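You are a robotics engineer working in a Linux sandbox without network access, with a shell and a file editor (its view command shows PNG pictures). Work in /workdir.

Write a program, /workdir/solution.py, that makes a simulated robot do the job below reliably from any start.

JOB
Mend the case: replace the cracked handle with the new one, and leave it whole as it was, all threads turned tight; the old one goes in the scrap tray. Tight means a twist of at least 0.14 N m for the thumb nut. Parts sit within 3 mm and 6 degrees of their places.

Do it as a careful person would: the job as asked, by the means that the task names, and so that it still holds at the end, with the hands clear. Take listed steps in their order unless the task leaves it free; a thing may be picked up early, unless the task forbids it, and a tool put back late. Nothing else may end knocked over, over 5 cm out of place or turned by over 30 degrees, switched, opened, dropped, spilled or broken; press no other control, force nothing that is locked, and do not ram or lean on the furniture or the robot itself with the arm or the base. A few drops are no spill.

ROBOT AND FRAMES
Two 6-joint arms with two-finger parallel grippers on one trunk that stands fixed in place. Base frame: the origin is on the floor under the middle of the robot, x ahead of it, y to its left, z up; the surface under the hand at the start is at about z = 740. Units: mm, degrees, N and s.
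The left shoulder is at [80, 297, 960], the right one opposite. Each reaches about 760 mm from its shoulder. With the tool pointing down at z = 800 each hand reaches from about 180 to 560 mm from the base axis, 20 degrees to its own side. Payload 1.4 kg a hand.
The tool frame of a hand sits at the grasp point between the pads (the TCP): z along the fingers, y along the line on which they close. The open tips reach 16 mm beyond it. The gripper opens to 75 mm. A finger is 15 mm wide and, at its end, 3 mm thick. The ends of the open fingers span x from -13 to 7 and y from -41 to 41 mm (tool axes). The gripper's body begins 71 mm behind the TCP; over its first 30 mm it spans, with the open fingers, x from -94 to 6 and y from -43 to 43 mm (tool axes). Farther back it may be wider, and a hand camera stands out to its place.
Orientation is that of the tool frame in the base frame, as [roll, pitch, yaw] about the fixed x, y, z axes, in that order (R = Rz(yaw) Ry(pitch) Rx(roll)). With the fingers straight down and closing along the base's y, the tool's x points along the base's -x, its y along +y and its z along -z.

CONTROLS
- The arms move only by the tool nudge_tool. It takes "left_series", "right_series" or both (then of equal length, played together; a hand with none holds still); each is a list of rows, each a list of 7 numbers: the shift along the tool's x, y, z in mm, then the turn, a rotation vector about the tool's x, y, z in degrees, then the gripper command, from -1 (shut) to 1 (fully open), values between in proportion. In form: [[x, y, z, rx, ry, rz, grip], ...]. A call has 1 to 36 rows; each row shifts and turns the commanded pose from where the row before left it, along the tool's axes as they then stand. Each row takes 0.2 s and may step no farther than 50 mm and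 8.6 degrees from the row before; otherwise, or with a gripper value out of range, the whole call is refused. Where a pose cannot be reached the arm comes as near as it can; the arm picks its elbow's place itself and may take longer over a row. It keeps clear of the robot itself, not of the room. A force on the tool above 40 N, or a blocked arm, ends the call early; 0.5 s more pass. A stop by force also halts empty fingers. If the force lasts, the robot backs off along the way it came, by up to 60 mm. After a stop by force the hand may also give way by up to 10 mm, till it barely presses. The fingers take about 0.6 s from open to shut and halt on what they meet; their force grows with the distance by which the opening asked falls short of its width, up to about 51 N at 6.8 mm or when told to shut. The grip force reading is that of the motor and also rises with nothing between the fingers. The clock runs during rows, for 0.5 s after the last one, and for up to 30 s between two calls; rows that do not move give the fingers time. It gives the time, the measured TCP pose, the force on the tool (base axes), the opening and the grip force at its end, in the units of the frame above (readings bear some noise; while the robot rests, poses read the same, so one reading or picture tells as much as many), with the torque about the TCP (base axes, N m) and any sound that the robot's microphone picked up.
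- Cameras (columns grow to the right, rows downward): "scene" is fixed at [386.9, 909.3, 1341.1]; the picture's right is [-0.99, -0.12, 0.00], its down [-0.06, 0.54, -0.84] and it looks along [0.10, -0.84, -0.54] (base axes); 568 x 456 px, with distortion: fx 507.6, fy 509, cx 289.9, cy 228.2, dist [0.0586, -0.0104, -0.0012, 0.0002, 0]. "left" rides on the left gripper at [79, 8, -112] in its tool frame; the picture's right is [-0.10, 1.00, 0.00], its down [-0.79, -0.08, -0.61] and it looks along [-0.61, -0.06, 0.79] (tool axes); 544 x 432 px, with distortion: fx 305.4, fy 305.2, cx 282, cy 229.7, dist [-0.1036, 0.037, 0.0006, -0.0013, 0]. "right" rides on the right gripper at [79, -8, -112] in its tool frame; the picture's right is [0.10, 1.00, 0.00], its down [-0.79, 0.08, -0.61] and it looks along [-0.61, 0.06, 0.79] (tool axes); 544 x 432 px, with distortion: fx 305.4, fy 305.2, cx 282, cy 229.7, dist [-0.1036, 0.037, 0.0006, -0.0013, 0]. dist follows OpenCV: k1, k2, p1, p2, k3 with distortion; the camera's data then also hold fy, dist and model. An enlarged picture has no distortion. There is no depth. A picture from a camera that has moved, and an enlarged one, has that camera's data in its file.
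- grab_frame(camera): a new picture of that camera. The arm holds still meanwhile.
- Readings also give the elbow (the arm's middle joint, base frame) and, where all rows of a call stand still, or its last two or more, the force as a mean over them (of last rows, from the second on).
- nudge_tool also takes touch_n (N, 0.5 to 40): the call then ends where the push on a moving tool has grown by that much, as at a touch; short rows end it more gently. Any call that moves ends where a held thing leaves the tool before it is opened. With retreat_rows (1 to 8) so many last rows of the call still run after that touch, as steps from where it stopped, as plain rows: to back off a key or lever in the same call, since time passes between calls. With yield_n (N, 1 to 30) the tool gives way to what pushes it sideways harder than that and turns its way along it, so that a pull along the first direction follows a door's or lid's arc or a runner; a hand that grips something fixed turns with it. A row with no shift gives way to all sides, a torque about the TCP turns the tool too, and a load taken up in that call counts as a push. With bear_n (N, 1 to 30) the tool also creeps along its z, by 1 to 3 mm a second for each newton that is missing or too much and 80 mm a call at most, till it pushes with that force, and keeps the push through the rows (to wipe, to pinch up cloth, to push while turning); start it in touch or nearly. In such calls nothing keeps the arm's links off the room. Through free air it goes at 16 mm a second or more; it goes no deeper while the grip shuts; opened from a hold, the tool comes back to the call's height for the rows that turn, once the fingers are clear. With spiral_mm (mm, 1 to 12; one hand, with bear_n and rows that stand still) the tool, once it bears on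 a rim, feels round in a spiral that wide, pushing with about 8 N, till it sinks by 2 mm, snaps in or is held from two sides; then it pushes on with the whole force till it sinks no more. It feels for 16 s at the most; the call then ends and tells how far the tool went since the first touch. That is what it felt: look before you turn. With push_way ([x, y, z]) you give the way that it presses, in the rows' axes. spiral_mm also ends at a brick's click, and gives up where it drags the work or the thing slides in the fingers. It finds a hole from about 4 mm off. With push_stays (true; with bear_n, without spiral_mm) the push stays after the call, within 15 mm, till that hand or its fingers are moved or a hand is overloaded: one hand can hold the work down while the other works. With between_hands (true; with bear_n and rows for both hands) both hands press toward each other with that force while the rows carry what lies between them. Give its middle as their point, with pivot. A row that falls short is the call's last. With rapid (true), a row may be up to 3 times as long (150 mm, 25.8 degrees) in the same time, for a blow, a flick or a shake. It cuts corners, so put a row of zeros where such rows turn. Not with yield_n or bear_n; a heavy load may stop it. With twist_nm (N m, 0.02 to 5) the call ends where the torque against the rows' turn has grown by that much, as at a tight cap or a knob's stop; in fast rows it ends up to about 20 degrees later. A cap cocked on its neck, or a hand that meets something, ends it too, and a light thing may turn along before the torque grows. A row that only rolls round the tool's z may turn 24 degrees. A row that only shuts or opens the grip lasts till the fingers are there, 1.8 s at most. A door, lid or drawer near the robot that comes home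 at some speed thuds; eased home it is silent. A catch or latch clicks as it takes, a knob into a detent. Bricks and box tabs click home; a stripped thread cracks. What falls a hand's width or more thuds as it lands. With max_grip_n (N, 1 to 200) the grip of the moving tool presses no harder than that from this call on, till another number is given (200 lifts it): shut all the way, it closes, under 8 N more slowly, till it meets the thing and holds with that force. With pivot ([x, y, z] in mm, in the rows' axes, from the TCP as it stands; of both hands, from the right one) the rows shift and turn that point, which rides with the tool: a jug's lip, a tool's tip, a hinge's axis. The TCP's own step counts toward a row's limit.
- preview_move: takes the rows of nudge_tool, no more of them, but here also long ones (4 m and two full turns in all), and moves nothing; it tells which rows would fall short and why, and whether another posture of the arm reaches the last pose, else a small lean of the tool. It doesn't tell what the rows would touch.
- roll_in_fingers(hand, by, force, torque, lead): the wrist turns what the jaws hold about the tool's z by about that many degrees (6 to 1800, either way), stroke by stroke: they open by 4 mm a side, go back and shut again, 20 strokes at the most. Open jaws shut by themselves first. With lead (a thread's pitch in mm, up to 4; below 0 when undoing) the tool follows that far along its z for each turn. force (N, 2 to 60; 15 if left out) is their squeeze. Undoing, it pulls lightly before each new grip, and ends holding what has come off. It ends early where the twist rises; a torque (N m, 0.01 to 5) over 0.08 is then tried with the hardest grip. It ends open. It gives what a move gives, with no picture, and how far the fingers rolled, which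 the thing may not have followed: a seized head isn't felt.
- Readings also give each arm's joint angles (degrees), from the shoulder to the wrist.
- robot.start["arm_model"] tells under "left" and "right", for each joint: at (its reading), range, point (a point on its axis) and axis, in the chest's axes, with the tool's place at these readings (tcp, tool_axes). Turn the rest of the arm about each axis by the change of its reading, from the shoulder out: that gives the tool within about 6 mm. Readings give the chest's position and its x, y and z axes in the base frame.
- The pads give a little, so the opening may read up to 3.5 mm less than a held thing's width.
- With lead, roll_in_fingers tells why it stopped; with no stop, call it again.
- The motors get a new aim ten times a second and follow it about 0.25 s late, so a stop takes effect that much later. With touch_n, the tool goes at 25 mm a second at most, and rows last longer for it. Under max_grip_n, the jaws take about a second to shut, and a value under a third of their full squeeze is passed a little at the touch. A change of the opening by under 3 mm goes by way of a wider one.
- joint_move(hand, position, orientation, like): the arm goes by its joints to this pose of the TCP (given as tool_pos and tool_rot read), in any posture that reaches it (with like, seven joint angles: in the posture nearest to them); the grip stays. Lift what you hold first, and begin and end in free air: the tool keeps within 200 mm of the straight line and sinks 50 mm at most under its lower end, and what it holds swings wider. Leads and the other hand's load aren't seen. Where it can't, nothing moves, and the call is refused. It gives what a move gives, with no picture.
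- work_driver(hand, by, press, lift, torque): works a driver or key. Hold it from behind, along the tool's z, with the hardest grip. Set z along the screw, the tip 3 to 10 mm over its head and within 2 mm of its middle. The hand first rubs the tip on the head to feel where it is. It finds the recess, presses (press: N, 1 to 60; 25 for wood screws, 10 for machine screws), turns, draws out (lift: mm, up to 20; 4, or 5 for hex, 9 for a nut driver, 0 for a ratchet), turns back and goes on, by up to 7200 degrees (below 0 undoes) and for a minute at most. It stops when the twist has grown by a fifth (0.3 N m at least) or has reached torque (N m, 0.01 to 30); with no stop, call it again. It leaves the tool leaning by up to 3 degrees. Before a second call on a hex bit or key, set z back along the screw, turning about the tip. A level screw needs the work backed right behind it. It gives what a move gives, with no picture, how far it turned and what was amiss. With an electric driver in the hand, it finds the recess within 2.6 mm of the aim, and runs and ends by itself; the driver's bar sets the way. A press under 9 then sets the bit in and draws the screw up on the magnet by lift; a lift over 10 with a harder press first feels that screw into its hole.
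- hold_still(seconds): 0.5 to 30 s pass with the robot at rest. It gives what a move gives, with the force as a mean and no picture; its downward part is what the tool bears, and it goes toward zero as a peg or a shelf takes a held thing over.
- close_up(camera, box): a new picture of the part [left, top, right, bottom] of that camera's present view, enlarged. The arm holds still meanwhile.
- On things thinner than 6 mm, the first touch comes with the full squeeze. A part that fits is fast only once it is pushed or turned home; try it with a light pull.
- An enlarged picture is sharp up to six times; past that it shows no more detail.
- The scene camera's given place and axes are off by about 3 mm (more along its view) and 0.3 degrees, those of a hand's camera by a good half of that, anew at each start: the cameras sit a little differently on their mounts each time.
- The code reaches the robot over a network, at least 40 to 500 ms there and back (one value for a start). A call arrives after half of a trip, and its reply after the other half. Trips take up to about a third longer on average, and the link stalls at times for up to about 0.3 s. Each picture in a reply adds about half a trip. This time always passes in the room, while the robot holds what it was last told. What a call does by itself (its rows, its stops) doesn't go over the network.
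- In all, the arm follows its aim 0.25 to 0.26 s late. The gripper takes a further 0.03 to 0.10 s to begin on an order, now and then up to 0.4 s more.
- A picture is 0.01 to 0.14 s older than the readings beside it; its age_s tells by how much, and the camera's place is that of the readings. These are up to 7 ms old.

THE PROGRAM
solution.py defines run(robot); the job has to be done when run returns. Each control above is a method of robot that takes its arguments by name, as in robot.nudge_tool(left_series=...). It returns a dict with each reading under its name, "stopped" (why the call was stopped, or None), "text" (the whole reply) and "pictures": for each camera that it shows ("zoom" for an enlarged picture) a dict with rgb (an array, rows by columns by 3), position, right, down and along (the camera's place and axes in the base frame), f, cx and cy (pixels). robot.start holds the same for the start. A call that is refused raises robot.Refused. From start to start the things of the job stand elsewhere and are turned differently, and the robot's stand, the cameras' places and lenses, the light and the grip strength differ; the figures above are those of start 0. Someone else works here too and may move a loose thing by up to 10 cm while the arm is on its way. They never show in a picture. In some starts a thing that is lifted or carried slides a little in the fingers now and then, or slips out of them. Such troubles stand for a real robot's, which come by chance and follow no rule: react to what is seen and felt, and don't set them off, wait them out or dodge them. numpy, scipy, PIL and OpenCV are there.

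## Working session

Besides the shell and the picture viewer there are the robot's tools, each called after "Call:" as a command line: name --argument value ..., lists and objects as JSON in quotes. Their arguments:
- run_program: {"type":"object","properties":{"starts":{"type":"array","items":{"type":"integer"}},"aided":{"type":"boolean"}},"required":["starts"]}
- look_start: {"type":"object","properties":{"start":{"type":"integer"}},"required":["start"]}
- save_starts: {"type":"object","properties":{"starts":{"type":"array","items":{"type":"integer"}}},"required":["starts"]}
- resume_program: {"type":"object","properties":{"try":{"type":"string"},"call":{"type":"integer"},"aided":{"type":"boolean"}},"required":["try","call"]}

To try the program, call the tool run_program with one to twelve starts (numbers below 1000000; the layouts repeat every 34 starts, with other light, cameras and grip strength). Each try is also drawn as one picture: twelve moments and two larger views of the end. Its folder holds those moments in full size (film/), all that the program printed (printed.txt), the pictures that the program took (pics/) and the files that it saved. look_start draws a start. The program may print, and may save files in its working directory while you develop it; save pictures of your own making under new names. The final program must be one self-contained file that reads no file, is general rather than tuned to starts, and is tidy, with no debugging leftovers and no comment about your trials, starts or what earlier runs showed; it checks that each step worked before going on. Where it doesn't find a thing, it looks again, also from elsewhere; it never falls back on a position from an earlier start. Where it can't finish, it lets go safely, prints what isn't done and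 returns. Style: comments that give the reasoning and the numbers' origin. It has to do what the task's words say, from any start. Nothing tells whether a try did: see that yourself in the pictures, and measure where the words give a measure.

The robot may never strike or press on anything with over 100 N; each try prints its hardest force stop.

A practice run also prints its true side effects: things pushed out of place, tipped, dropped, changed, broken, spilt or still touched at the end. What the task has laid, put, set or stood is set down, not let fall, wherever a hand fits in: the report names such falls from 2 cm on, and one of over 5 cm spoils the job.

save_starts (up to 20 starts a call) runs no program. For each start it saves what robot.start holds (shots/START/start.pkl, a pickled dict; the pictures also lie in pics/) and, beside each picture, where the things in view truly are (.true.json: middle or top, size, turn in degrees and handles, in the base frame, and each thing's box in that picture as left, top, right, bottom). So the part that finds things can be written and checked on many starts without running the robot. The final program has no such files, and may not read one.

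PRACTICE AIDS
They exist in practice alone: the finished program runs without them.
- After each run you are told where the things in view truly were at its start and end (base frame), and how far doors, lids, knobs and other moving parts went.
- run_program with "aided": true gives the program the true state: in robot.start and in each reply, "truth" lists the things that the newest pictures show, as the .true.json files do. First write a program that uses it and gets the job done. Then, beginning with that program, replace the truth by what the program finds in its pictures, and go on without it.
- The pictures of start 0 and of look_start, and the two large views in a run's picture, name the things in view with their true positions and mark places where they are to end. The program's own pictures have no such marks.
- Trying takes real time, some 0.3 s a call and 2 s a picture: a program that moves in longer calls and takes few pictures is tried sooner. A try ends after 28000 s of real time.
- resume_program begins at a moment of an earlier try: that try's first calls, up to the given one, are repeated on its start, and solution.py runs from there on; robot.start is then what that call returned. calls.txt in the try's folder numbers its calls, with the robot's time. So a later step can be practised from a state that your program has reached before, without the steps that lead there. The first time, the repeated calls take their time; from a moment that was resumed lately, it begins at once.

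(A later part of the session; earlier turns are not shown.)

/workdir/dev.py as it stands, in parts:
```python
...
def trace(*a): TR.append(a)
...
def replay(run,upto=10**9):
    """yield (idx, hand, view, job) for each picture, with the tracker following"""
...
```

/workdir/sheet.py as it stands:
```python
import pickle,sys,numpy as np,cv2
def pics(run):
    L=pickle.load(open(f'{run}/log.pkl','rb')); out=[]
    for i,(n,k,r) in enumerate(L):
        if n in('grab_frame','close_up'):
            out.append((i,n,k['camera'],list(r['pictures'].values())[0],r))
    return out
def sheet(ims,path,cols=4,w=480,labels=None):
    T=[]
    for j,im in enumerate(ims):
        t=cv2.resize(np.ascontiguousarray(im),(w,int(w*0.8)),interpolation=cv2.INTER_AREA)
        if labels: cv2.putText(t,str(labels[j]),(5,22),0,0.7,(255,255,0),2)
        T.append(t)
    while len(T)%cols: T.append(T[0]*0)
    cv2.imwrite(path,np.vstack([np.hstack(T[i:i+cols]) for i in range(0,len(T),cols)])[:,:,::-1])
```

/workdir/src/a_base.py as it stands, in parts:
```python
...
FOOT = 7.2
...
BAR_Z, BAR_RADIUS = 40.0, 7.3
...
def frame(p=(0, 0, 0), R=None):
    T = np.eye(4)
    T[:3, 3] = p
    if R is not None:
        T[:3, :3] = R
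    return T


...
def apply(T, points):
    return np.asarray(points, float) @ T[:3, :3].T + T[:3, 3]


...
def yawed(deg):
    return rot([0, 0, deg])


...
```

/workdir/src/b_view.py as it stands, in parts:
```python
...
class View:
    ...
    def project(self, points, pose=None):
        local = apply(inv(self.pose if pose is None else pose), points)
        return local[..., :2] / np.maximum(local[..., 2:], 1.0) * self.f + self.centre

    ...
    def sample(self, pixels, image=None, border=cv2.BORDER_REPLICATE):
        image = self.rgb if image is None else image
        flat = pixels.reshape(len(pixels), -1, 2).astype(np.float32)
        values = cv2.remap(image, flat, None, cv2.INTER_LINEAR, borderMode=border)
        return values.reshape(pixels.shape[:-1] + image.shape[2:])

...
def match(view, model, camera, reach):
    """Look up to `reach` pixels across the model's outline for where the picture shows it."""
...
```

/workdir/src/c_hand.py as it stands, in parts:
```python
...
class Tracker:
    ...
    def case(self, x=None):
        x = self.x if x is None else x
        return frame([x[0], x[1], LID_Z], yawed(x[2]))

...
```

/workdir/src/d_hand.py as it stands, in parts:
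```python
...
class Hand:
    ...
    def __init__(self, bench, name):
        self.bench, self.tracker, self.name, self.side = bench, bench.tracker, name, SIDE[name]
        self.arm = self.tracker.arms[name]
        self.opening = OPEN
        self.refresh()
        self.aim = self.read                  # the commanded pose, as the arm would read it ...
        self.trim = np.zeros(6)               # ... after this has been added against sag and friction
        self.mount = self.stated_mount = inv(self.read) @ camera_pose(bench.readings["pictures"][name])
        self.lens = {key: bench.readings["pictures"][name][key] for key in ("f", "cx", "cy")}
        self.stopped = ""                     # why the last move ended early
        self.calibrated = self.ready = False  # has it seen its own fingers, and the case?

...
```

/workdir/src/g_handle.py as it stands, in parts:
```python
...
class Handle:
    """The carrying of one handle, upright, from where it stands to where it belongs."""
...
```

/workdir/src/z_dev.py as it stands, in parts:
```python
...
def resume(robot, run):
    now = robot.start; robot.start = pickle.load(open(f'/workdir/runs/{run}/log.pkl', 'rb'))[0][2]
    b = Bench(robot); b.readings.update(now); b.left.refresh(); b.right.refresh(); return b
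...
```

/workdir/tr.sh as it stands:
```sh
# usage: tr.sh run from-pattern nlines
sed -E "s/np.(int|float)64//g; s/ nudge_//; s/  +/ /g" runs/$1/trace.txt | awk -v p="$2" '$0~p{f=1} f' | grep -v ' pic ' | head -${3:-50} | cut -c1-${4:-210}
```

```bash
cd /workdir && ls runs/018_start49/ runs/018_start49/film | head -60; grep -n "plan new" runs/018_start49/trace.txt; sh tr.sh 018_start49 'plan new' 12 200; grep seams runs/018_start40/trace.txt | awk 'NR<6 || NR%8==0' | cut -c1-140 | head -24; grep -E '^(>>|==)' runs/018_start40/trace.txt | sed -E "s/np.(int|float)64//g" | cut -c1-130 | head -60
```

```text
runs/018_start49/:
calls.txt
film
film.png
k192_1.jpg
k192_2.jpg
k195_3.jpg
k195_4.jpg
k201_5.jpg
k201_6.jpg
k204_7.jpg
k204_8.jpg
k207_10.jpg
k207_9.jpg
k210_11.jpg
k210_12.jpg
k213_13.jpg
k213_14.jpg
log.pkl
pics
printed.txt
solution.py
state_1.pkl
state_2.pkl
state_3.pkl
state_4.pkl
state_5.pkl
state_6.pkl
state_7.pkl
state_8.pkl
trace.txt

runs/018_start49/film:
00_0s.png
01_41s.png
02_68s.png
03_106s.png
04_140s.png
05_199s.png
06_253s.png
07_358s.png
08_443s.png
09_613s.png
10_722s.png
11_824s.png
276:>> plan new handle left 0 10 0
>> plan new handle left 0 10 0
#177 l t 381.6 [299.5, 192.3, 926.4] [179.9, 10.6, 169.3] F [-2.8, 2.4, 0.1] M -0.02 gap 40.1 0.0 
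 seams 71 True [71, 71, 71, 71] 0 [416.35 0.52 0.38] [-0.09 0.25 -0.16 0.03 0.04 0.12]
>> refit [302.69 193.77 740. ] -10.675589667043736 0.6826923076923077
#179 l t 384.4 [298.9, 187.2, 829.8] [179.7, 11.1, 169.0] F [0.7, 1.0, 1.8] M 0.01 gap 40.1 0.0 
 seams 52 False [52, 52, 0, 0, 46] 0 [416.18 0.59 0.39] [ 0.35 0.09 0.16 0.03 -0.11 0.06]
>> refit [302.45 193.83 740. ] -10.735531535796493 0.7524752475247525
#181 l t 387.6 [298.8, 188.1, 796.1] [179.8, 11.1, 169.1] F [-0.2, 0.0, 0.1] M 0.05 gap 39.8 0.1 stopped in row 3 (left hand): the force on the tool passed its limit at 40 N (the readings are from aft
#182 l t 389.1 [300.5, 190.9, 788.1] [179.8, 11.4, 169.4] F [-1.0, 2.5, 4.0] M 0.07 gap 40.1 0.1 ['stops so far: 1, the hardest at 40 N']
#183 l t 390.5 [299.9, 192.9, 785.2] [179.0, 11.1, 169.2] F [-0.8, 2.2, 3.1] M 0.11 gap 40.0 0.1 ['stops so far: 1, the hardest at 40 N']
#184 l t 391.8 [300.0, 192.7, 784.7] [179.1, 11.2, 169.3] F [-1.5, 2.2, 5.8] M 0.13 gap 39.6 0.0 ['stops so far: 1, the hardest at 40 N']
#185 l t 393.1 [299.0, 194.6, 781.3] [179.0, 10.6, 169.7] F [-1.2, 2.9, 5.7] M 0.13 gap 39.6 0.0 ['stops so far: 1, the hardest at 40 N']
   seams 88 True [88, 88] 2 [533.36 158.42   1.34] [-1.33 -1.32 -0.69  0.25 -0.28  0.02]
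   seams 56 True [56, 57, 57, 57] 0 [536.37 150.13  -0.3 ] [ 0.26  0.12  0.11  0.02 -0.14  0.02]
   seams 43 True [0, 0, 29, 43] 0 [541.21 148.67  -0.27] [-0.87  0.2  -5.24  0.07  0.85 -0.21]
   seams 41 True [0, 35, 41, 40] 2 [542.44 148.75  -0.13] [-0.16 -0.04 -3.42  0.18  0.46 -0.03]
   seams 43 True [37, 36, 43, 42] 0 [542.59 148.59  -0.09] [-0.01  0.02 -2.86  0.23  0.35 -0.  ]
   seams 42 True [42, 42, 42, 42] 1 [543.26 147.67  -0.06] [-0.15 -0.02 -1.    0.07  0.07 -0.02]
   seams 26 True [26, 26, 26, 26] 0 [543.76 146.84  -0.08] [-0.28  0.36 -0.12 -0.59 -0.39  0.22]
   seams 40 True [40, 40, 39, 40] 1 [543.32 146.73  -0.13] [ 0.37 -0.61 -0.47  0.07 -0.1  -0.03]
   seams 26 True [26, 26, 27, 27] 0 [543.44 146.53  -0.41] [ 0.02  0.14  0.2   0.45 -0.1  -0.01]
   seams 28 True [28, 28, 28, 28] 0 [543.49 146.64  -0.5 ] [ 0.06  0.08  0.21  0.37 -0.06 -0.03]
   seams 27 True [27, 27, 27, 27] 0 [543.42 146.13  -0.5 ] [ 1.11 -0.49 -0.6  -0.29 -0.22 -0.1 ]
   seams 26 True [26, 26, 26, 26] 0 [543.12 145.91  -0.56] [ 0.   -0.05 -0.05  0.25 -0.07  0.  ]
   seams NONE [15, 15, 16, 8]
   seams 44 True [44, 44, 47, 47] 0 [539.07 138.44  -1.66] [ 0.15 -0.11  0.14 -0.3  -0.12  0.1 ]
   seams 45 True [45, 45, 45, 45] 0 [536.51 138.16  -1.78] [ 0.3  -0.27  0.08 -0.08 -0.06 -0.18]
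== mark 8 call 4
>> plan left thumb nut left (10, (-96.38275982524077), 180)
>> undo 7.2 True 18.7 [('th', [515.0, 250.0, 853.0], 90.0, 0), ('th', [515.0, 50.0, 853.0], -90.0, 0)]
>> undo 7.7 True 18.7 [('th', [515.0, 250.0, 854.0], -90.0, 0), ('th', [515.0, 50.0, 853.0], -90.0, 0)]
>> undo 8.2 True 18.8 [('th', [515.0, 250.0, 854.0], 90.0, 0), ('th', [515.0, 50.0, 853.0], -90.0, 0)]
>> undo 8.7 True 18.5 [('th', [515.0, 250.0, 855.0], -91.0, 0), ('th', [515.0, 50.0, 853.0], -90.0, 0)]
>> undo 9.2 True 18.7 [('th', [515.0, 250.0, 855.0], 89.0, 0), ('th', [515.0, 50.0, 853.0], -90.0, 0)]
>> undo 9.7 True 19.0 [('th', [515.0, 250.0, 856.0], -92.0, 0), ('th', [515.0, 50.0, 853.0], -90.0, 0)]
>> undo 10.2 True 18.8 [('th', [515.0, 250.0, 856.0], 87.0, 0), ('th', [515.0, 50.0, 853.0], -90.0, 0)]
>> undo 10.7 True 18.8 [('th', [515.0, 250.0, 857.0], -93.0, 0), ('th', [515.0, 50.0, 853.0], -90.0, 0)]
>> undo 11.2 True 18.7 [('th', [515.0, 250.0, 857.0], 87.0, 0), ('th', [515.0, 50.0, 853.0], -90.0, 0)]
>> undo 11.7 True 18.7 [('th', [515.0, 250.0, 858.0], -94.0, 0), ('th', [515.0, 50.0, 853.0], -90.0, 0)]
>> undo 12.2 True 18.7 [('th', [515.0, 250.0, 858.0], 85.0, 0), ('th', [515.0, 50.0, 853.0], -90.0, 0)]
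>> pull 14 0.010137158592993245 18.7
>> undo 12.7 True 19.0 [('th', [515.0, 250.0, 859.0], -94.0, 0), ('th', [515.0, 50.0, 853.0], -90.0, 0)]
>> pull 14 0.08340989959577882 19.0
>> undo 13.0 True 18.7 [('th', [515.0, 250.0, 860.0], 86.0, 1), ('th', [515.0, 50.0, 853.0], -90.0, 0)]
>> pull 14 8.542071981090373 18.7
>> nut held [ 1.93  0.06 17.63] [-40.93 101.18  28.12] [('th', [473.0, 251.0, 876.0], -4.0, 1), ('th', [515.0, 50.0, 853.0], -90.0
>> parked [-42.84  98.88   0.59] [('th', [472.0, 249.0, 847.0], -4.0, 0), ('th', [515.0, 50.0, 853.0], -90.0, 0)]
== mark 7 call 79
>> plan right thumb nut left (30, (-77.5375699315351), 100)
>> undo 7.2 True 18.5 [('th', [472.0, 249.0, 847.0], -4.0, 0), ('th', [515.0, 50.0, 853.0], 8.0, 0)]
>> undo 7.477777777777778 True 18.7 [('th', [472.0, 249.0, 847.0], -4.0, 0), ('th', [515.0, 50.0, 853.0], 107.0, 0)]
>> undo 7.7555555555555555 True 19.2 [('th', [472.0, 249.0, 847.0], -4.0, 0), ('th', [515.0, 50.0, 854.0], -153.0, 0)]
>> undo 8.033333333333333 True 18.5 [('th', [472.0, 249.0, 847.0], -4.0, 0), ('th', [515.0, 50.0, 854.0], -53.0, 0)]
>> undo 8.311111111111112 True 18.5 [('th', [472.0, 249.0, 847.0], -4.0, 0), ('th', [515.0, 50.0, 854.0], 45.0, 0)]
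>> undo 8.58888888888889 True 18.9 [('th', [472.0, 249.0, 847.0], -4.0, 0), ('th', [515.0, 50.0, 855.0], 145.0, 0)]
>> undo 8.866666666666669 True 18.5 [('th', [472.0, 249.0, 847.0], -4.0, 0), ('th', [515.0, 50.0, 855.0], -115.0, 0)]
>> undo 9.144444444444447 True 18.6 [('th', [472.0, 249.0, 847.0], -4.0, 0), ('th', [515.0, 50.0, 855.0], -16.0, 0)]
>> undo 9.422222222222226 True 18.7 [('th', [472.0, 249.0, 847.0], -4.0, 0), ('th', [515.0, 50.0, 855.0], 83.0, 0)]
>> undo 9.700000000000005 True 18.4 [('th', [472.0, 249.0, 847.0], -4.0, 0), ('th', [515.0, 50.0, 856.0], -177.0, 0)]
>> undo 9.977777777777783 True 18.7 [('th', [472.0, 249.0, 847.0], -4.0, 0), ('th', [515.0, 50.0, 856.0], -79.0, 0)]
>> undo 10.255555555555562 True 18.7 [('th', [472.0, 249.0, 847.0], -4.0, 0), ('th', [516.0, 50.0, 856.0], 20.0, 0)]
>> undo 10.53333333333334 True 18.5 [('th', [472.0, 249.0, 847.0], -4.0, 0), ('th', [516.0, 50.0, 857.0], 120.0, 0)]
>> undo 10.811111111111119 True 18.4 [('th', [472.0, 248.0, 847.0], -4.0, 0), ('th', [516.0, 50.0, 857.0], -141.0, 0)]
>> undo 11.088888888888897 True 18.7 [('th', [472.0, 249.0, 847.0], -4.0, 0), ('th', [516.0, 50.0, 857.0], -42.0, 0)]
>> undo 11.366666666666676 True 18.8 [('th', [472.0, 249.0, 847.0], -4.0, 0), ('th', [516.0, 50.0, 857.0], 58.0, 0)]
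>> undo 11.644444444444455 True 18.5 [('th', [472.0, 248.0, 847.0], -4.0, 0), ('th', [516.0, 50.0, 858.0], 157.0, 0)]
>> undo 11.922222222222233 True 18.6 [('th', [472.0, 248.0, 847.0], -4.0, 0), ('th', [516.0, 50.0, 858.0], -104.0, 0)]
>> pull 14 0.5336358015840297 18.6
>> undo 12.200000000000012 True 19.2 [('th', [472.0, 248.0, 847.0], -4.0, 0), ('th', [516.0, 50.0, 858.0], -4.0, 0)]
>> pull 14 0.6030407769771564 19.2
>> undo 12.47777777777779 True 18.3 [('th', [472.0, 249.0, 847.0], -4.0, 0), ('th', [516.0, 50.0, 858.0], 96.0, 0)]
>> pull 14 0.36905203408599974 18.3
>> undo 12.755555555555569 True 18.6 [('th', [472.0, 249.0, 847.0], -4.0, 0), ('th', [516.0, 50.0, 859.0], -165.0, 0)]
>> pull 14 -0.07043957958846647 18.6
>> undo 13.0 True 18.8 [('th', [472.0, 248.0, 847.0], -4.0, 0), ('th', [516.0, 51.0, 859.0], -65.0, 1)]
>> pull 14 9.188498327776522 18.8
>> nut held [ 3.59  0.1  19.32] [-42.48 -98.6   23.49] [('th', [472.0, 248.0, 847.0], -4.0, 0), ('th', [473.0, 51.0, 870.0], -114.
>> parked [-40.23 -98.51   0.86] [('th', [472.0, 248.0, 847.0], -4.0, 0), ('th', [475.0, 52.0, 847.0], -114.0, 0)]
== mark 6 call 235
>> seek find_tray [ 478.57 -108.19  740.  ] -1.7431051860460811 0.9176470588235294
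>> plan cracked handle left 180 40 0
>> took 0.1 [('ha', [470.0, 377.0, 765.0], 16.0, 0), ('cr', [516.0, 151.0, 865.0], -90.0, 0)]
>> plan cracked handle left 0 40 0
>> took 0.0 [('ha', [470.0, 377.0, 765.0], 16.0, 0), ('cr', [516.0, 151.0, 865.0], -90.0, 0)]
>> plan cracked handle left 180 40 0
>> took 0.4 [('ha', [470.0, 377.0, 765.0], 16.0, 0), ('cr', [516.0, 151.0, 865.0], -90.0, 0)]
>> plan cracked handle left 0 40 0
```

```bash
cd /workdir && python - <<'E'
from dev import *
n=0; ims=[]
for i,h,v,j in replay('runs/018_start49',200):
    if i in (192,):
        T=j.left.pose
        im=cv2.resize((255*(v.rgb/255)**.5).astype(np.uint8),None,fx=2,fy=2,interpolation=cv2.INTER_CUBIC)
        P=Handle.HULL.astype(float).copy()
        P[np.abs(P[:,1])<31,1]-=np.sign(P[np.abs(P[:,1])<31,1])*12.5
        for p in v.project(apply(T,P))*2: cv2.circle(im,tuple(int(c) for c in p),3,(255,0,0),-1)
        ims.append(im)
cv2.imwrite('v/a.png',ims[0][:,:,::-1])
E
```

```text
(no output)
```

View /workdir/v/a.png

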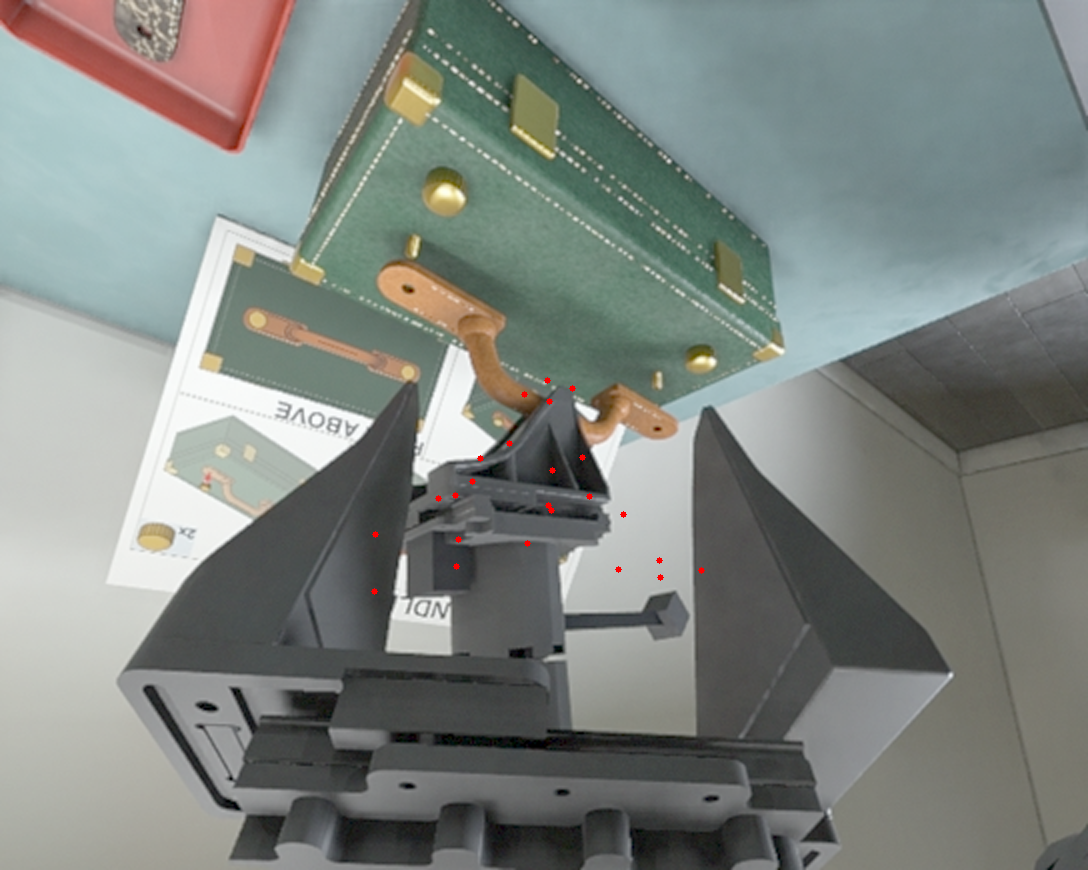

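```bash
cd /workdir && python - <<'E'
from dev import *
for i,h,v,j in replay('runs/018_start49',200):
    if i==192: V,H=v,h; M=h.mount.copy()
def at(px,axis,val):
    p=(np.array(px)/2-V.centre)/V.f; d=M[:3,:3]@np.r_[p,1]; return M[:3,3]+d*(val-M[axis,3])/d[axis]
for name,px in dict(outer_r=(953,672),outer_r2=(930,632),outer_r3=(757,478),tip_r=(712,407),outer_l=(120,682),l2=(190,572),l3=(372,445),ridge=(830,668),low=(835,812)).items():
    print(name,[at(px,0,x) for x in (7,0,-10,-20)])
E
```

```text
outer_r [array([  7.  ,  61.91, -61.14]), array([  0.  ,  68.44, -56.39]), array([-10.  ,  77.78, -49.61]), array([-20.  ,  87.12, -42.83])]
outer_r2 [array([  7.  ,  62.13, -53.66]), array([  0.  ,  68.69, -48.21]), array([-10.  ,  78.06, -40.43]), array([-20.  ,  87.43, -32.65])]
outer_r3 [array([  7.  ,  43.12, -14.9 ]), array([ 0.  , 47.89, -5.82]), array([-10.  ,  54.71,   7.16]), array([-20.  ,  61.53,  20.14])]
tip_r [array([ 7.  , 39.18, 13.82]), array([ 0.  , 43.59, 25.6 ]), array([-10.  ,  49.88,  42.42]), array([-20.  ,  56.17,  59.25])]
outer_l [array([  7.  , -59.38, -69.9 ]), array([  0.  , -64.23, -65.98]), array([-10.  , -71.15, -60.37]), array([-20.  , -78.07, -54.76])]
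l2 [array([  7.  , -59.91, -50.79]), array([  0.  , -64.81, -45.07]), array([-10. , -71.8, -36.9]), array([-20.  , -78.79, -28.73])]
l3 [array([  7.  , -40.86, -13.7 ]), array([  0.  , -43.97,  -4.5 ]), array([-10.  , -48.41,   8.64]), array([-20.  , -52.85,  21.78])]
ridge [array([  7.  ,  41.58, -61.67]), array([  0.  ,  46.21, -56.98]), array([-10.  ,  52.82, -50.27]), array([-20.  ,  59.43, -43.56])]
low [array([  7.  ,  34.21, -82.28]), array([  0.  ,  38.15, -79.52]), array([-10.  ,  43.77, -75.58]), array([-20.  ,  49.4 , -71.63])]
```

```bash
cd /workdir && grep -n -B2 'seek find_old' runs/018_start62/trace.txt | grep -E 'pic|seek' | head -8 | cut -c1-150; grep -n -B2 'in tray' runs/018_start46/trace.txt | grep pic; python - <<'E'
from dev import *
ims=[]
def grab(run,idx):
    L=pickle.load(open(f'runs/{run}/log.pkl','rb')); return np.asarray(L[idx][2]['pictures']['zoom']['rgb'])
import subprocess,re
def pics(run,pat):
    out=[];last=None
    for l in open(f'runs/{run}/trace.txt'):
        m=re.match(r'#(\d+) pic',l)
        if m: last=int(m.group(1))
        if pat in l: out.append(last)
    return out
a=pics('018_start62','seek find_old'); b=pics('018_start40','seek find_old'); c=pics('018_start46','in tray')
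print(a,b,c)
ims=[grab('018_start62',a[0]),grab('018_start40',b[0]),grab('018_start46',c[0])]
def mask(rgb):
    r,g,b=np.moveaxis(rgb.astype(np.float32),-1,0); return ((r > g) & (r < 1.6 * g) & (g < 1.3 * b) & (g < np.median(g)))
top=np.hstack(ims); bot=np.hstack([np.repeat(mask(i)[...,None]*255,3,2).astype(np.uint8) for i in ims])
cv2.imwrite('v/a.png',np.vstack([top,bot])[:,:,::-1])
E
```

```text
294-#194 pic l
296:>> seek find_old_handle [602.85 237.02 839.6 ] -3.3417933812732517 0.16483516483516483
298-#196 pic l
300:>> seek find_old_handle [178.44  48.15 839.6 ] -89.43697374563546 0.24271844660194175
302-#198 pic l
304:>> seek find_old_handle [538.05 153.74 740.  ] -88.97954870295717 0.2767857142857143
306-#200 pic l
308:>> seek find_old_handle [537.88 146.06 740.  ] -89.03644206148175 0.2807017543859649
323-#211 pic r
[194, 196, 198, 200, 202, 204, 206, 208, 210, 212, 214, 216] [290, 293, 296, 298, 301, 303, 306, 308, 310, 312, 315] [211]
```

View /workdir/v/a.png

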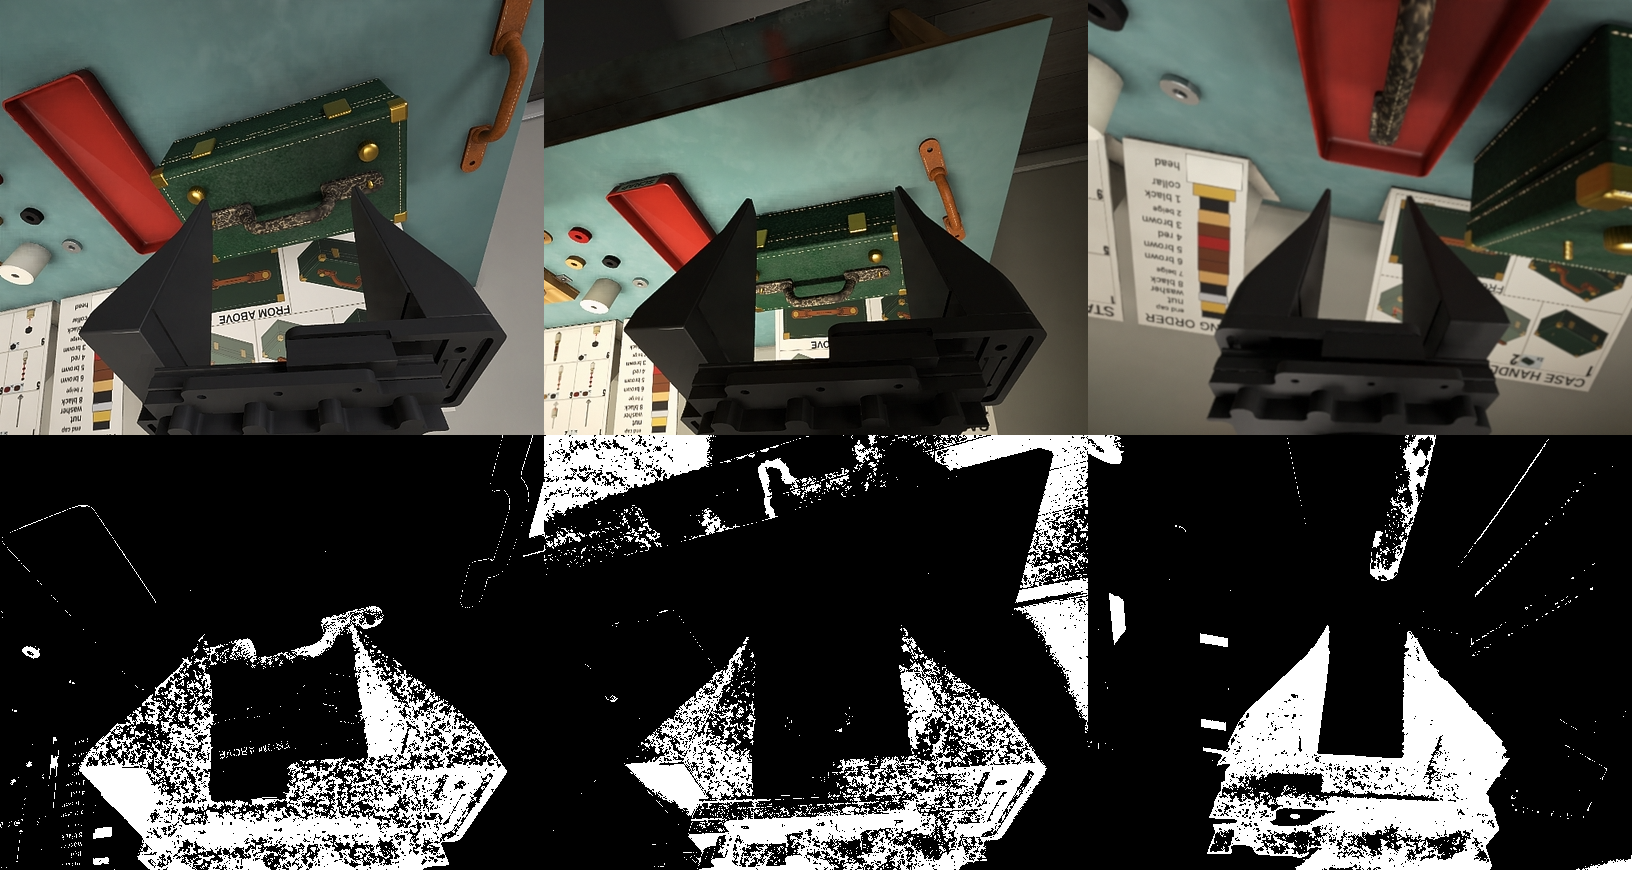

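```bash
cd /workdir && cat > t23.py <<'E'
from dev import *
import glob
out=[]
for run in sorted(glob.glob('runs/018_*')+glob.glob('runs/017_*')+glob.glob('runs/015_*')):
    for i,h,v,j in replay(run,6):
        if v.seams==2:
            seat=j.tracker.case()@frame(R=yawed(90))
            inner=np.array([(x,0,BAR_Z if abs(x)<45 else FOOT) for x in (-80,-75,-70,-27,-18,-9,0,9,18,27,70,75,80)])
            px=v.project(apply(seat,inner))
            sm=cv2.GaussianBlur(v.rgb,(0,0),1.5); c=v.sample(px[None],sm)[0]
            lg=np.log(v.rgb.mean(-1)+10); sd=np.sqrt(cv2.GaussianBlur((lg-cv2.GaussianBlur(lg,(0,0),1.5))**2,(0,0),2))
            fp=np.array([[160,290],[420,290],[300,380],[130,320]],float); f=v.sample(fp[None],sm)[0]
            print(run[5:],'rgb',np.median(c,0).round(),'r/g',np.percentile(c[:,0]/c[:,1],[15,50,85]),'g/b',np.percentile(c[:,1]/c[:,2],[15,50,85]),'sd',np.percentile(v.sample(px[None],sd)[0],[15,50]),'| fing',np.median(f,0).round(),np.median(v.sample(fp[None],sd)[0]).round(2))
            out.append((v,seat)); break
pickle.dump([(v.rgb.astype(np.uint8),v.f,v.centre,v.pose,s) for v,s in out],open('v/old_views.pkl','wb'))
E
python t23.py
```

```text
015_start34 rgb [80. 69. 55.] r/g [1.15 1.15 1.18] g/b [1.2  1.22 1.26] sd [0.12 0.16] | fing [38. 36. 33.] 0.02
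015_start36 rgb [70. 59. 47.] r/g [1.12 1.17 1.18] g/b [1.23 1.26 1.28] sd [0.2  0.27] | fing [29. 28. 26.] 0.07
015_start42 rgb [140. 118.  98.] r/g [1.18 1.18 1.19] g/b [1.18 1.2  1.22] sd [0.15 0.19] | fing [33. 30. 28.] 0.08
015_start48 rgb [90. 80. 66.] r/g [1.11 1.12 1.13] g/b [1.2  1.22 1.23] sd [0.15 0.18] | fing [37. 39. 42.] 0.04
017_start35 rgb [83. 73. 57.] r/g [1.11 1.13 1.14] g/b [1.24 1.26 1.3 ] sd [0.23 0.27] | fing [24. 24. 21.] 0.06
017_start41 rgb [86. 77. 63.] r/g [1.11 1.12 1.13] g/b [1.18 1.21 1.23] sd [0.11 0.14] | fing [24. 25. 26.] 0.03
017_start46 rgb [78. 67. 55.] r/g [1.15 1.15 1.17] g/b [1.19 1.2  1.23] sd [0.23 0.3 ] | fing [22. 21. 20.] 0.03
018_start40 rgb [111.  96.  74.] r/g [1.15 1.16 1.17] g/b [1.27 1.3  1.33] sd [0.27 0.3 ] | fing [13. 13. 10.] 0.08
018_start44 rgb [109.  99.  82.] r/g [1.1  1.11 1.11] g/b [1.2  1.22 1.23] sd [0.09 0.1 ] | fing [18. 20. 22.] 0.03
018_start46 rgb [78. 67. 56.] r/g [1.15 1.15 1.16] g/b [1.19 1.2  1.23] sd [0.24 0.3 ] | fing [22. 21. 20.] 0.03
018_start48 rgb [90. 80. 66.] r/g [1.11 1.12 1.13] g/b [1.2  1.22 1.23] sd [0.15 0.18] | fing [37. 38. 42.] 0.04
018_start58 rgb [81. 80. 70.] r/g [1.   1.01 1.01] g/b [1.11 1.13 1.15] sd [0.14 0.18] | fing [21. 25. 28.] 0.05
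018_start61 rgb [86. 75. 63.] r/g [1.14 1.15 1.15] g/b [1.17 1.2  1.2 ] sd [0.16 0.21] | fing [32. 31. 31.] 0.03
018_start62 rgb [106.  92.  78.] r/g [1.14 1.14 1.15] g/b [1.2  1.22 1.23] sd [0.26 0.32] | fing [33. 32. 32.] 0.04
018_start63 rgb [118.  98.  78.] r/g [1.19 1.21 1.21] g/b [1.23 1.26 1.27] sd [0.14 0.18] | fing [22. 22. 22.] 0.04
018_start67 rgb [92. 83. 67.] r/g [1.1  1.11 1.12] g/b [1.22 1.26 1.27] sd [0.16 0.18] | fing [31. 33. 32.] 0.03
018_start68 rgb [101.  88.  73.] r/g [1.14 1.15 1.16] g/b [1.17 1.2  1.21] sd [0.2  0.23] | fing [41. 41. 43.] 0.08
```

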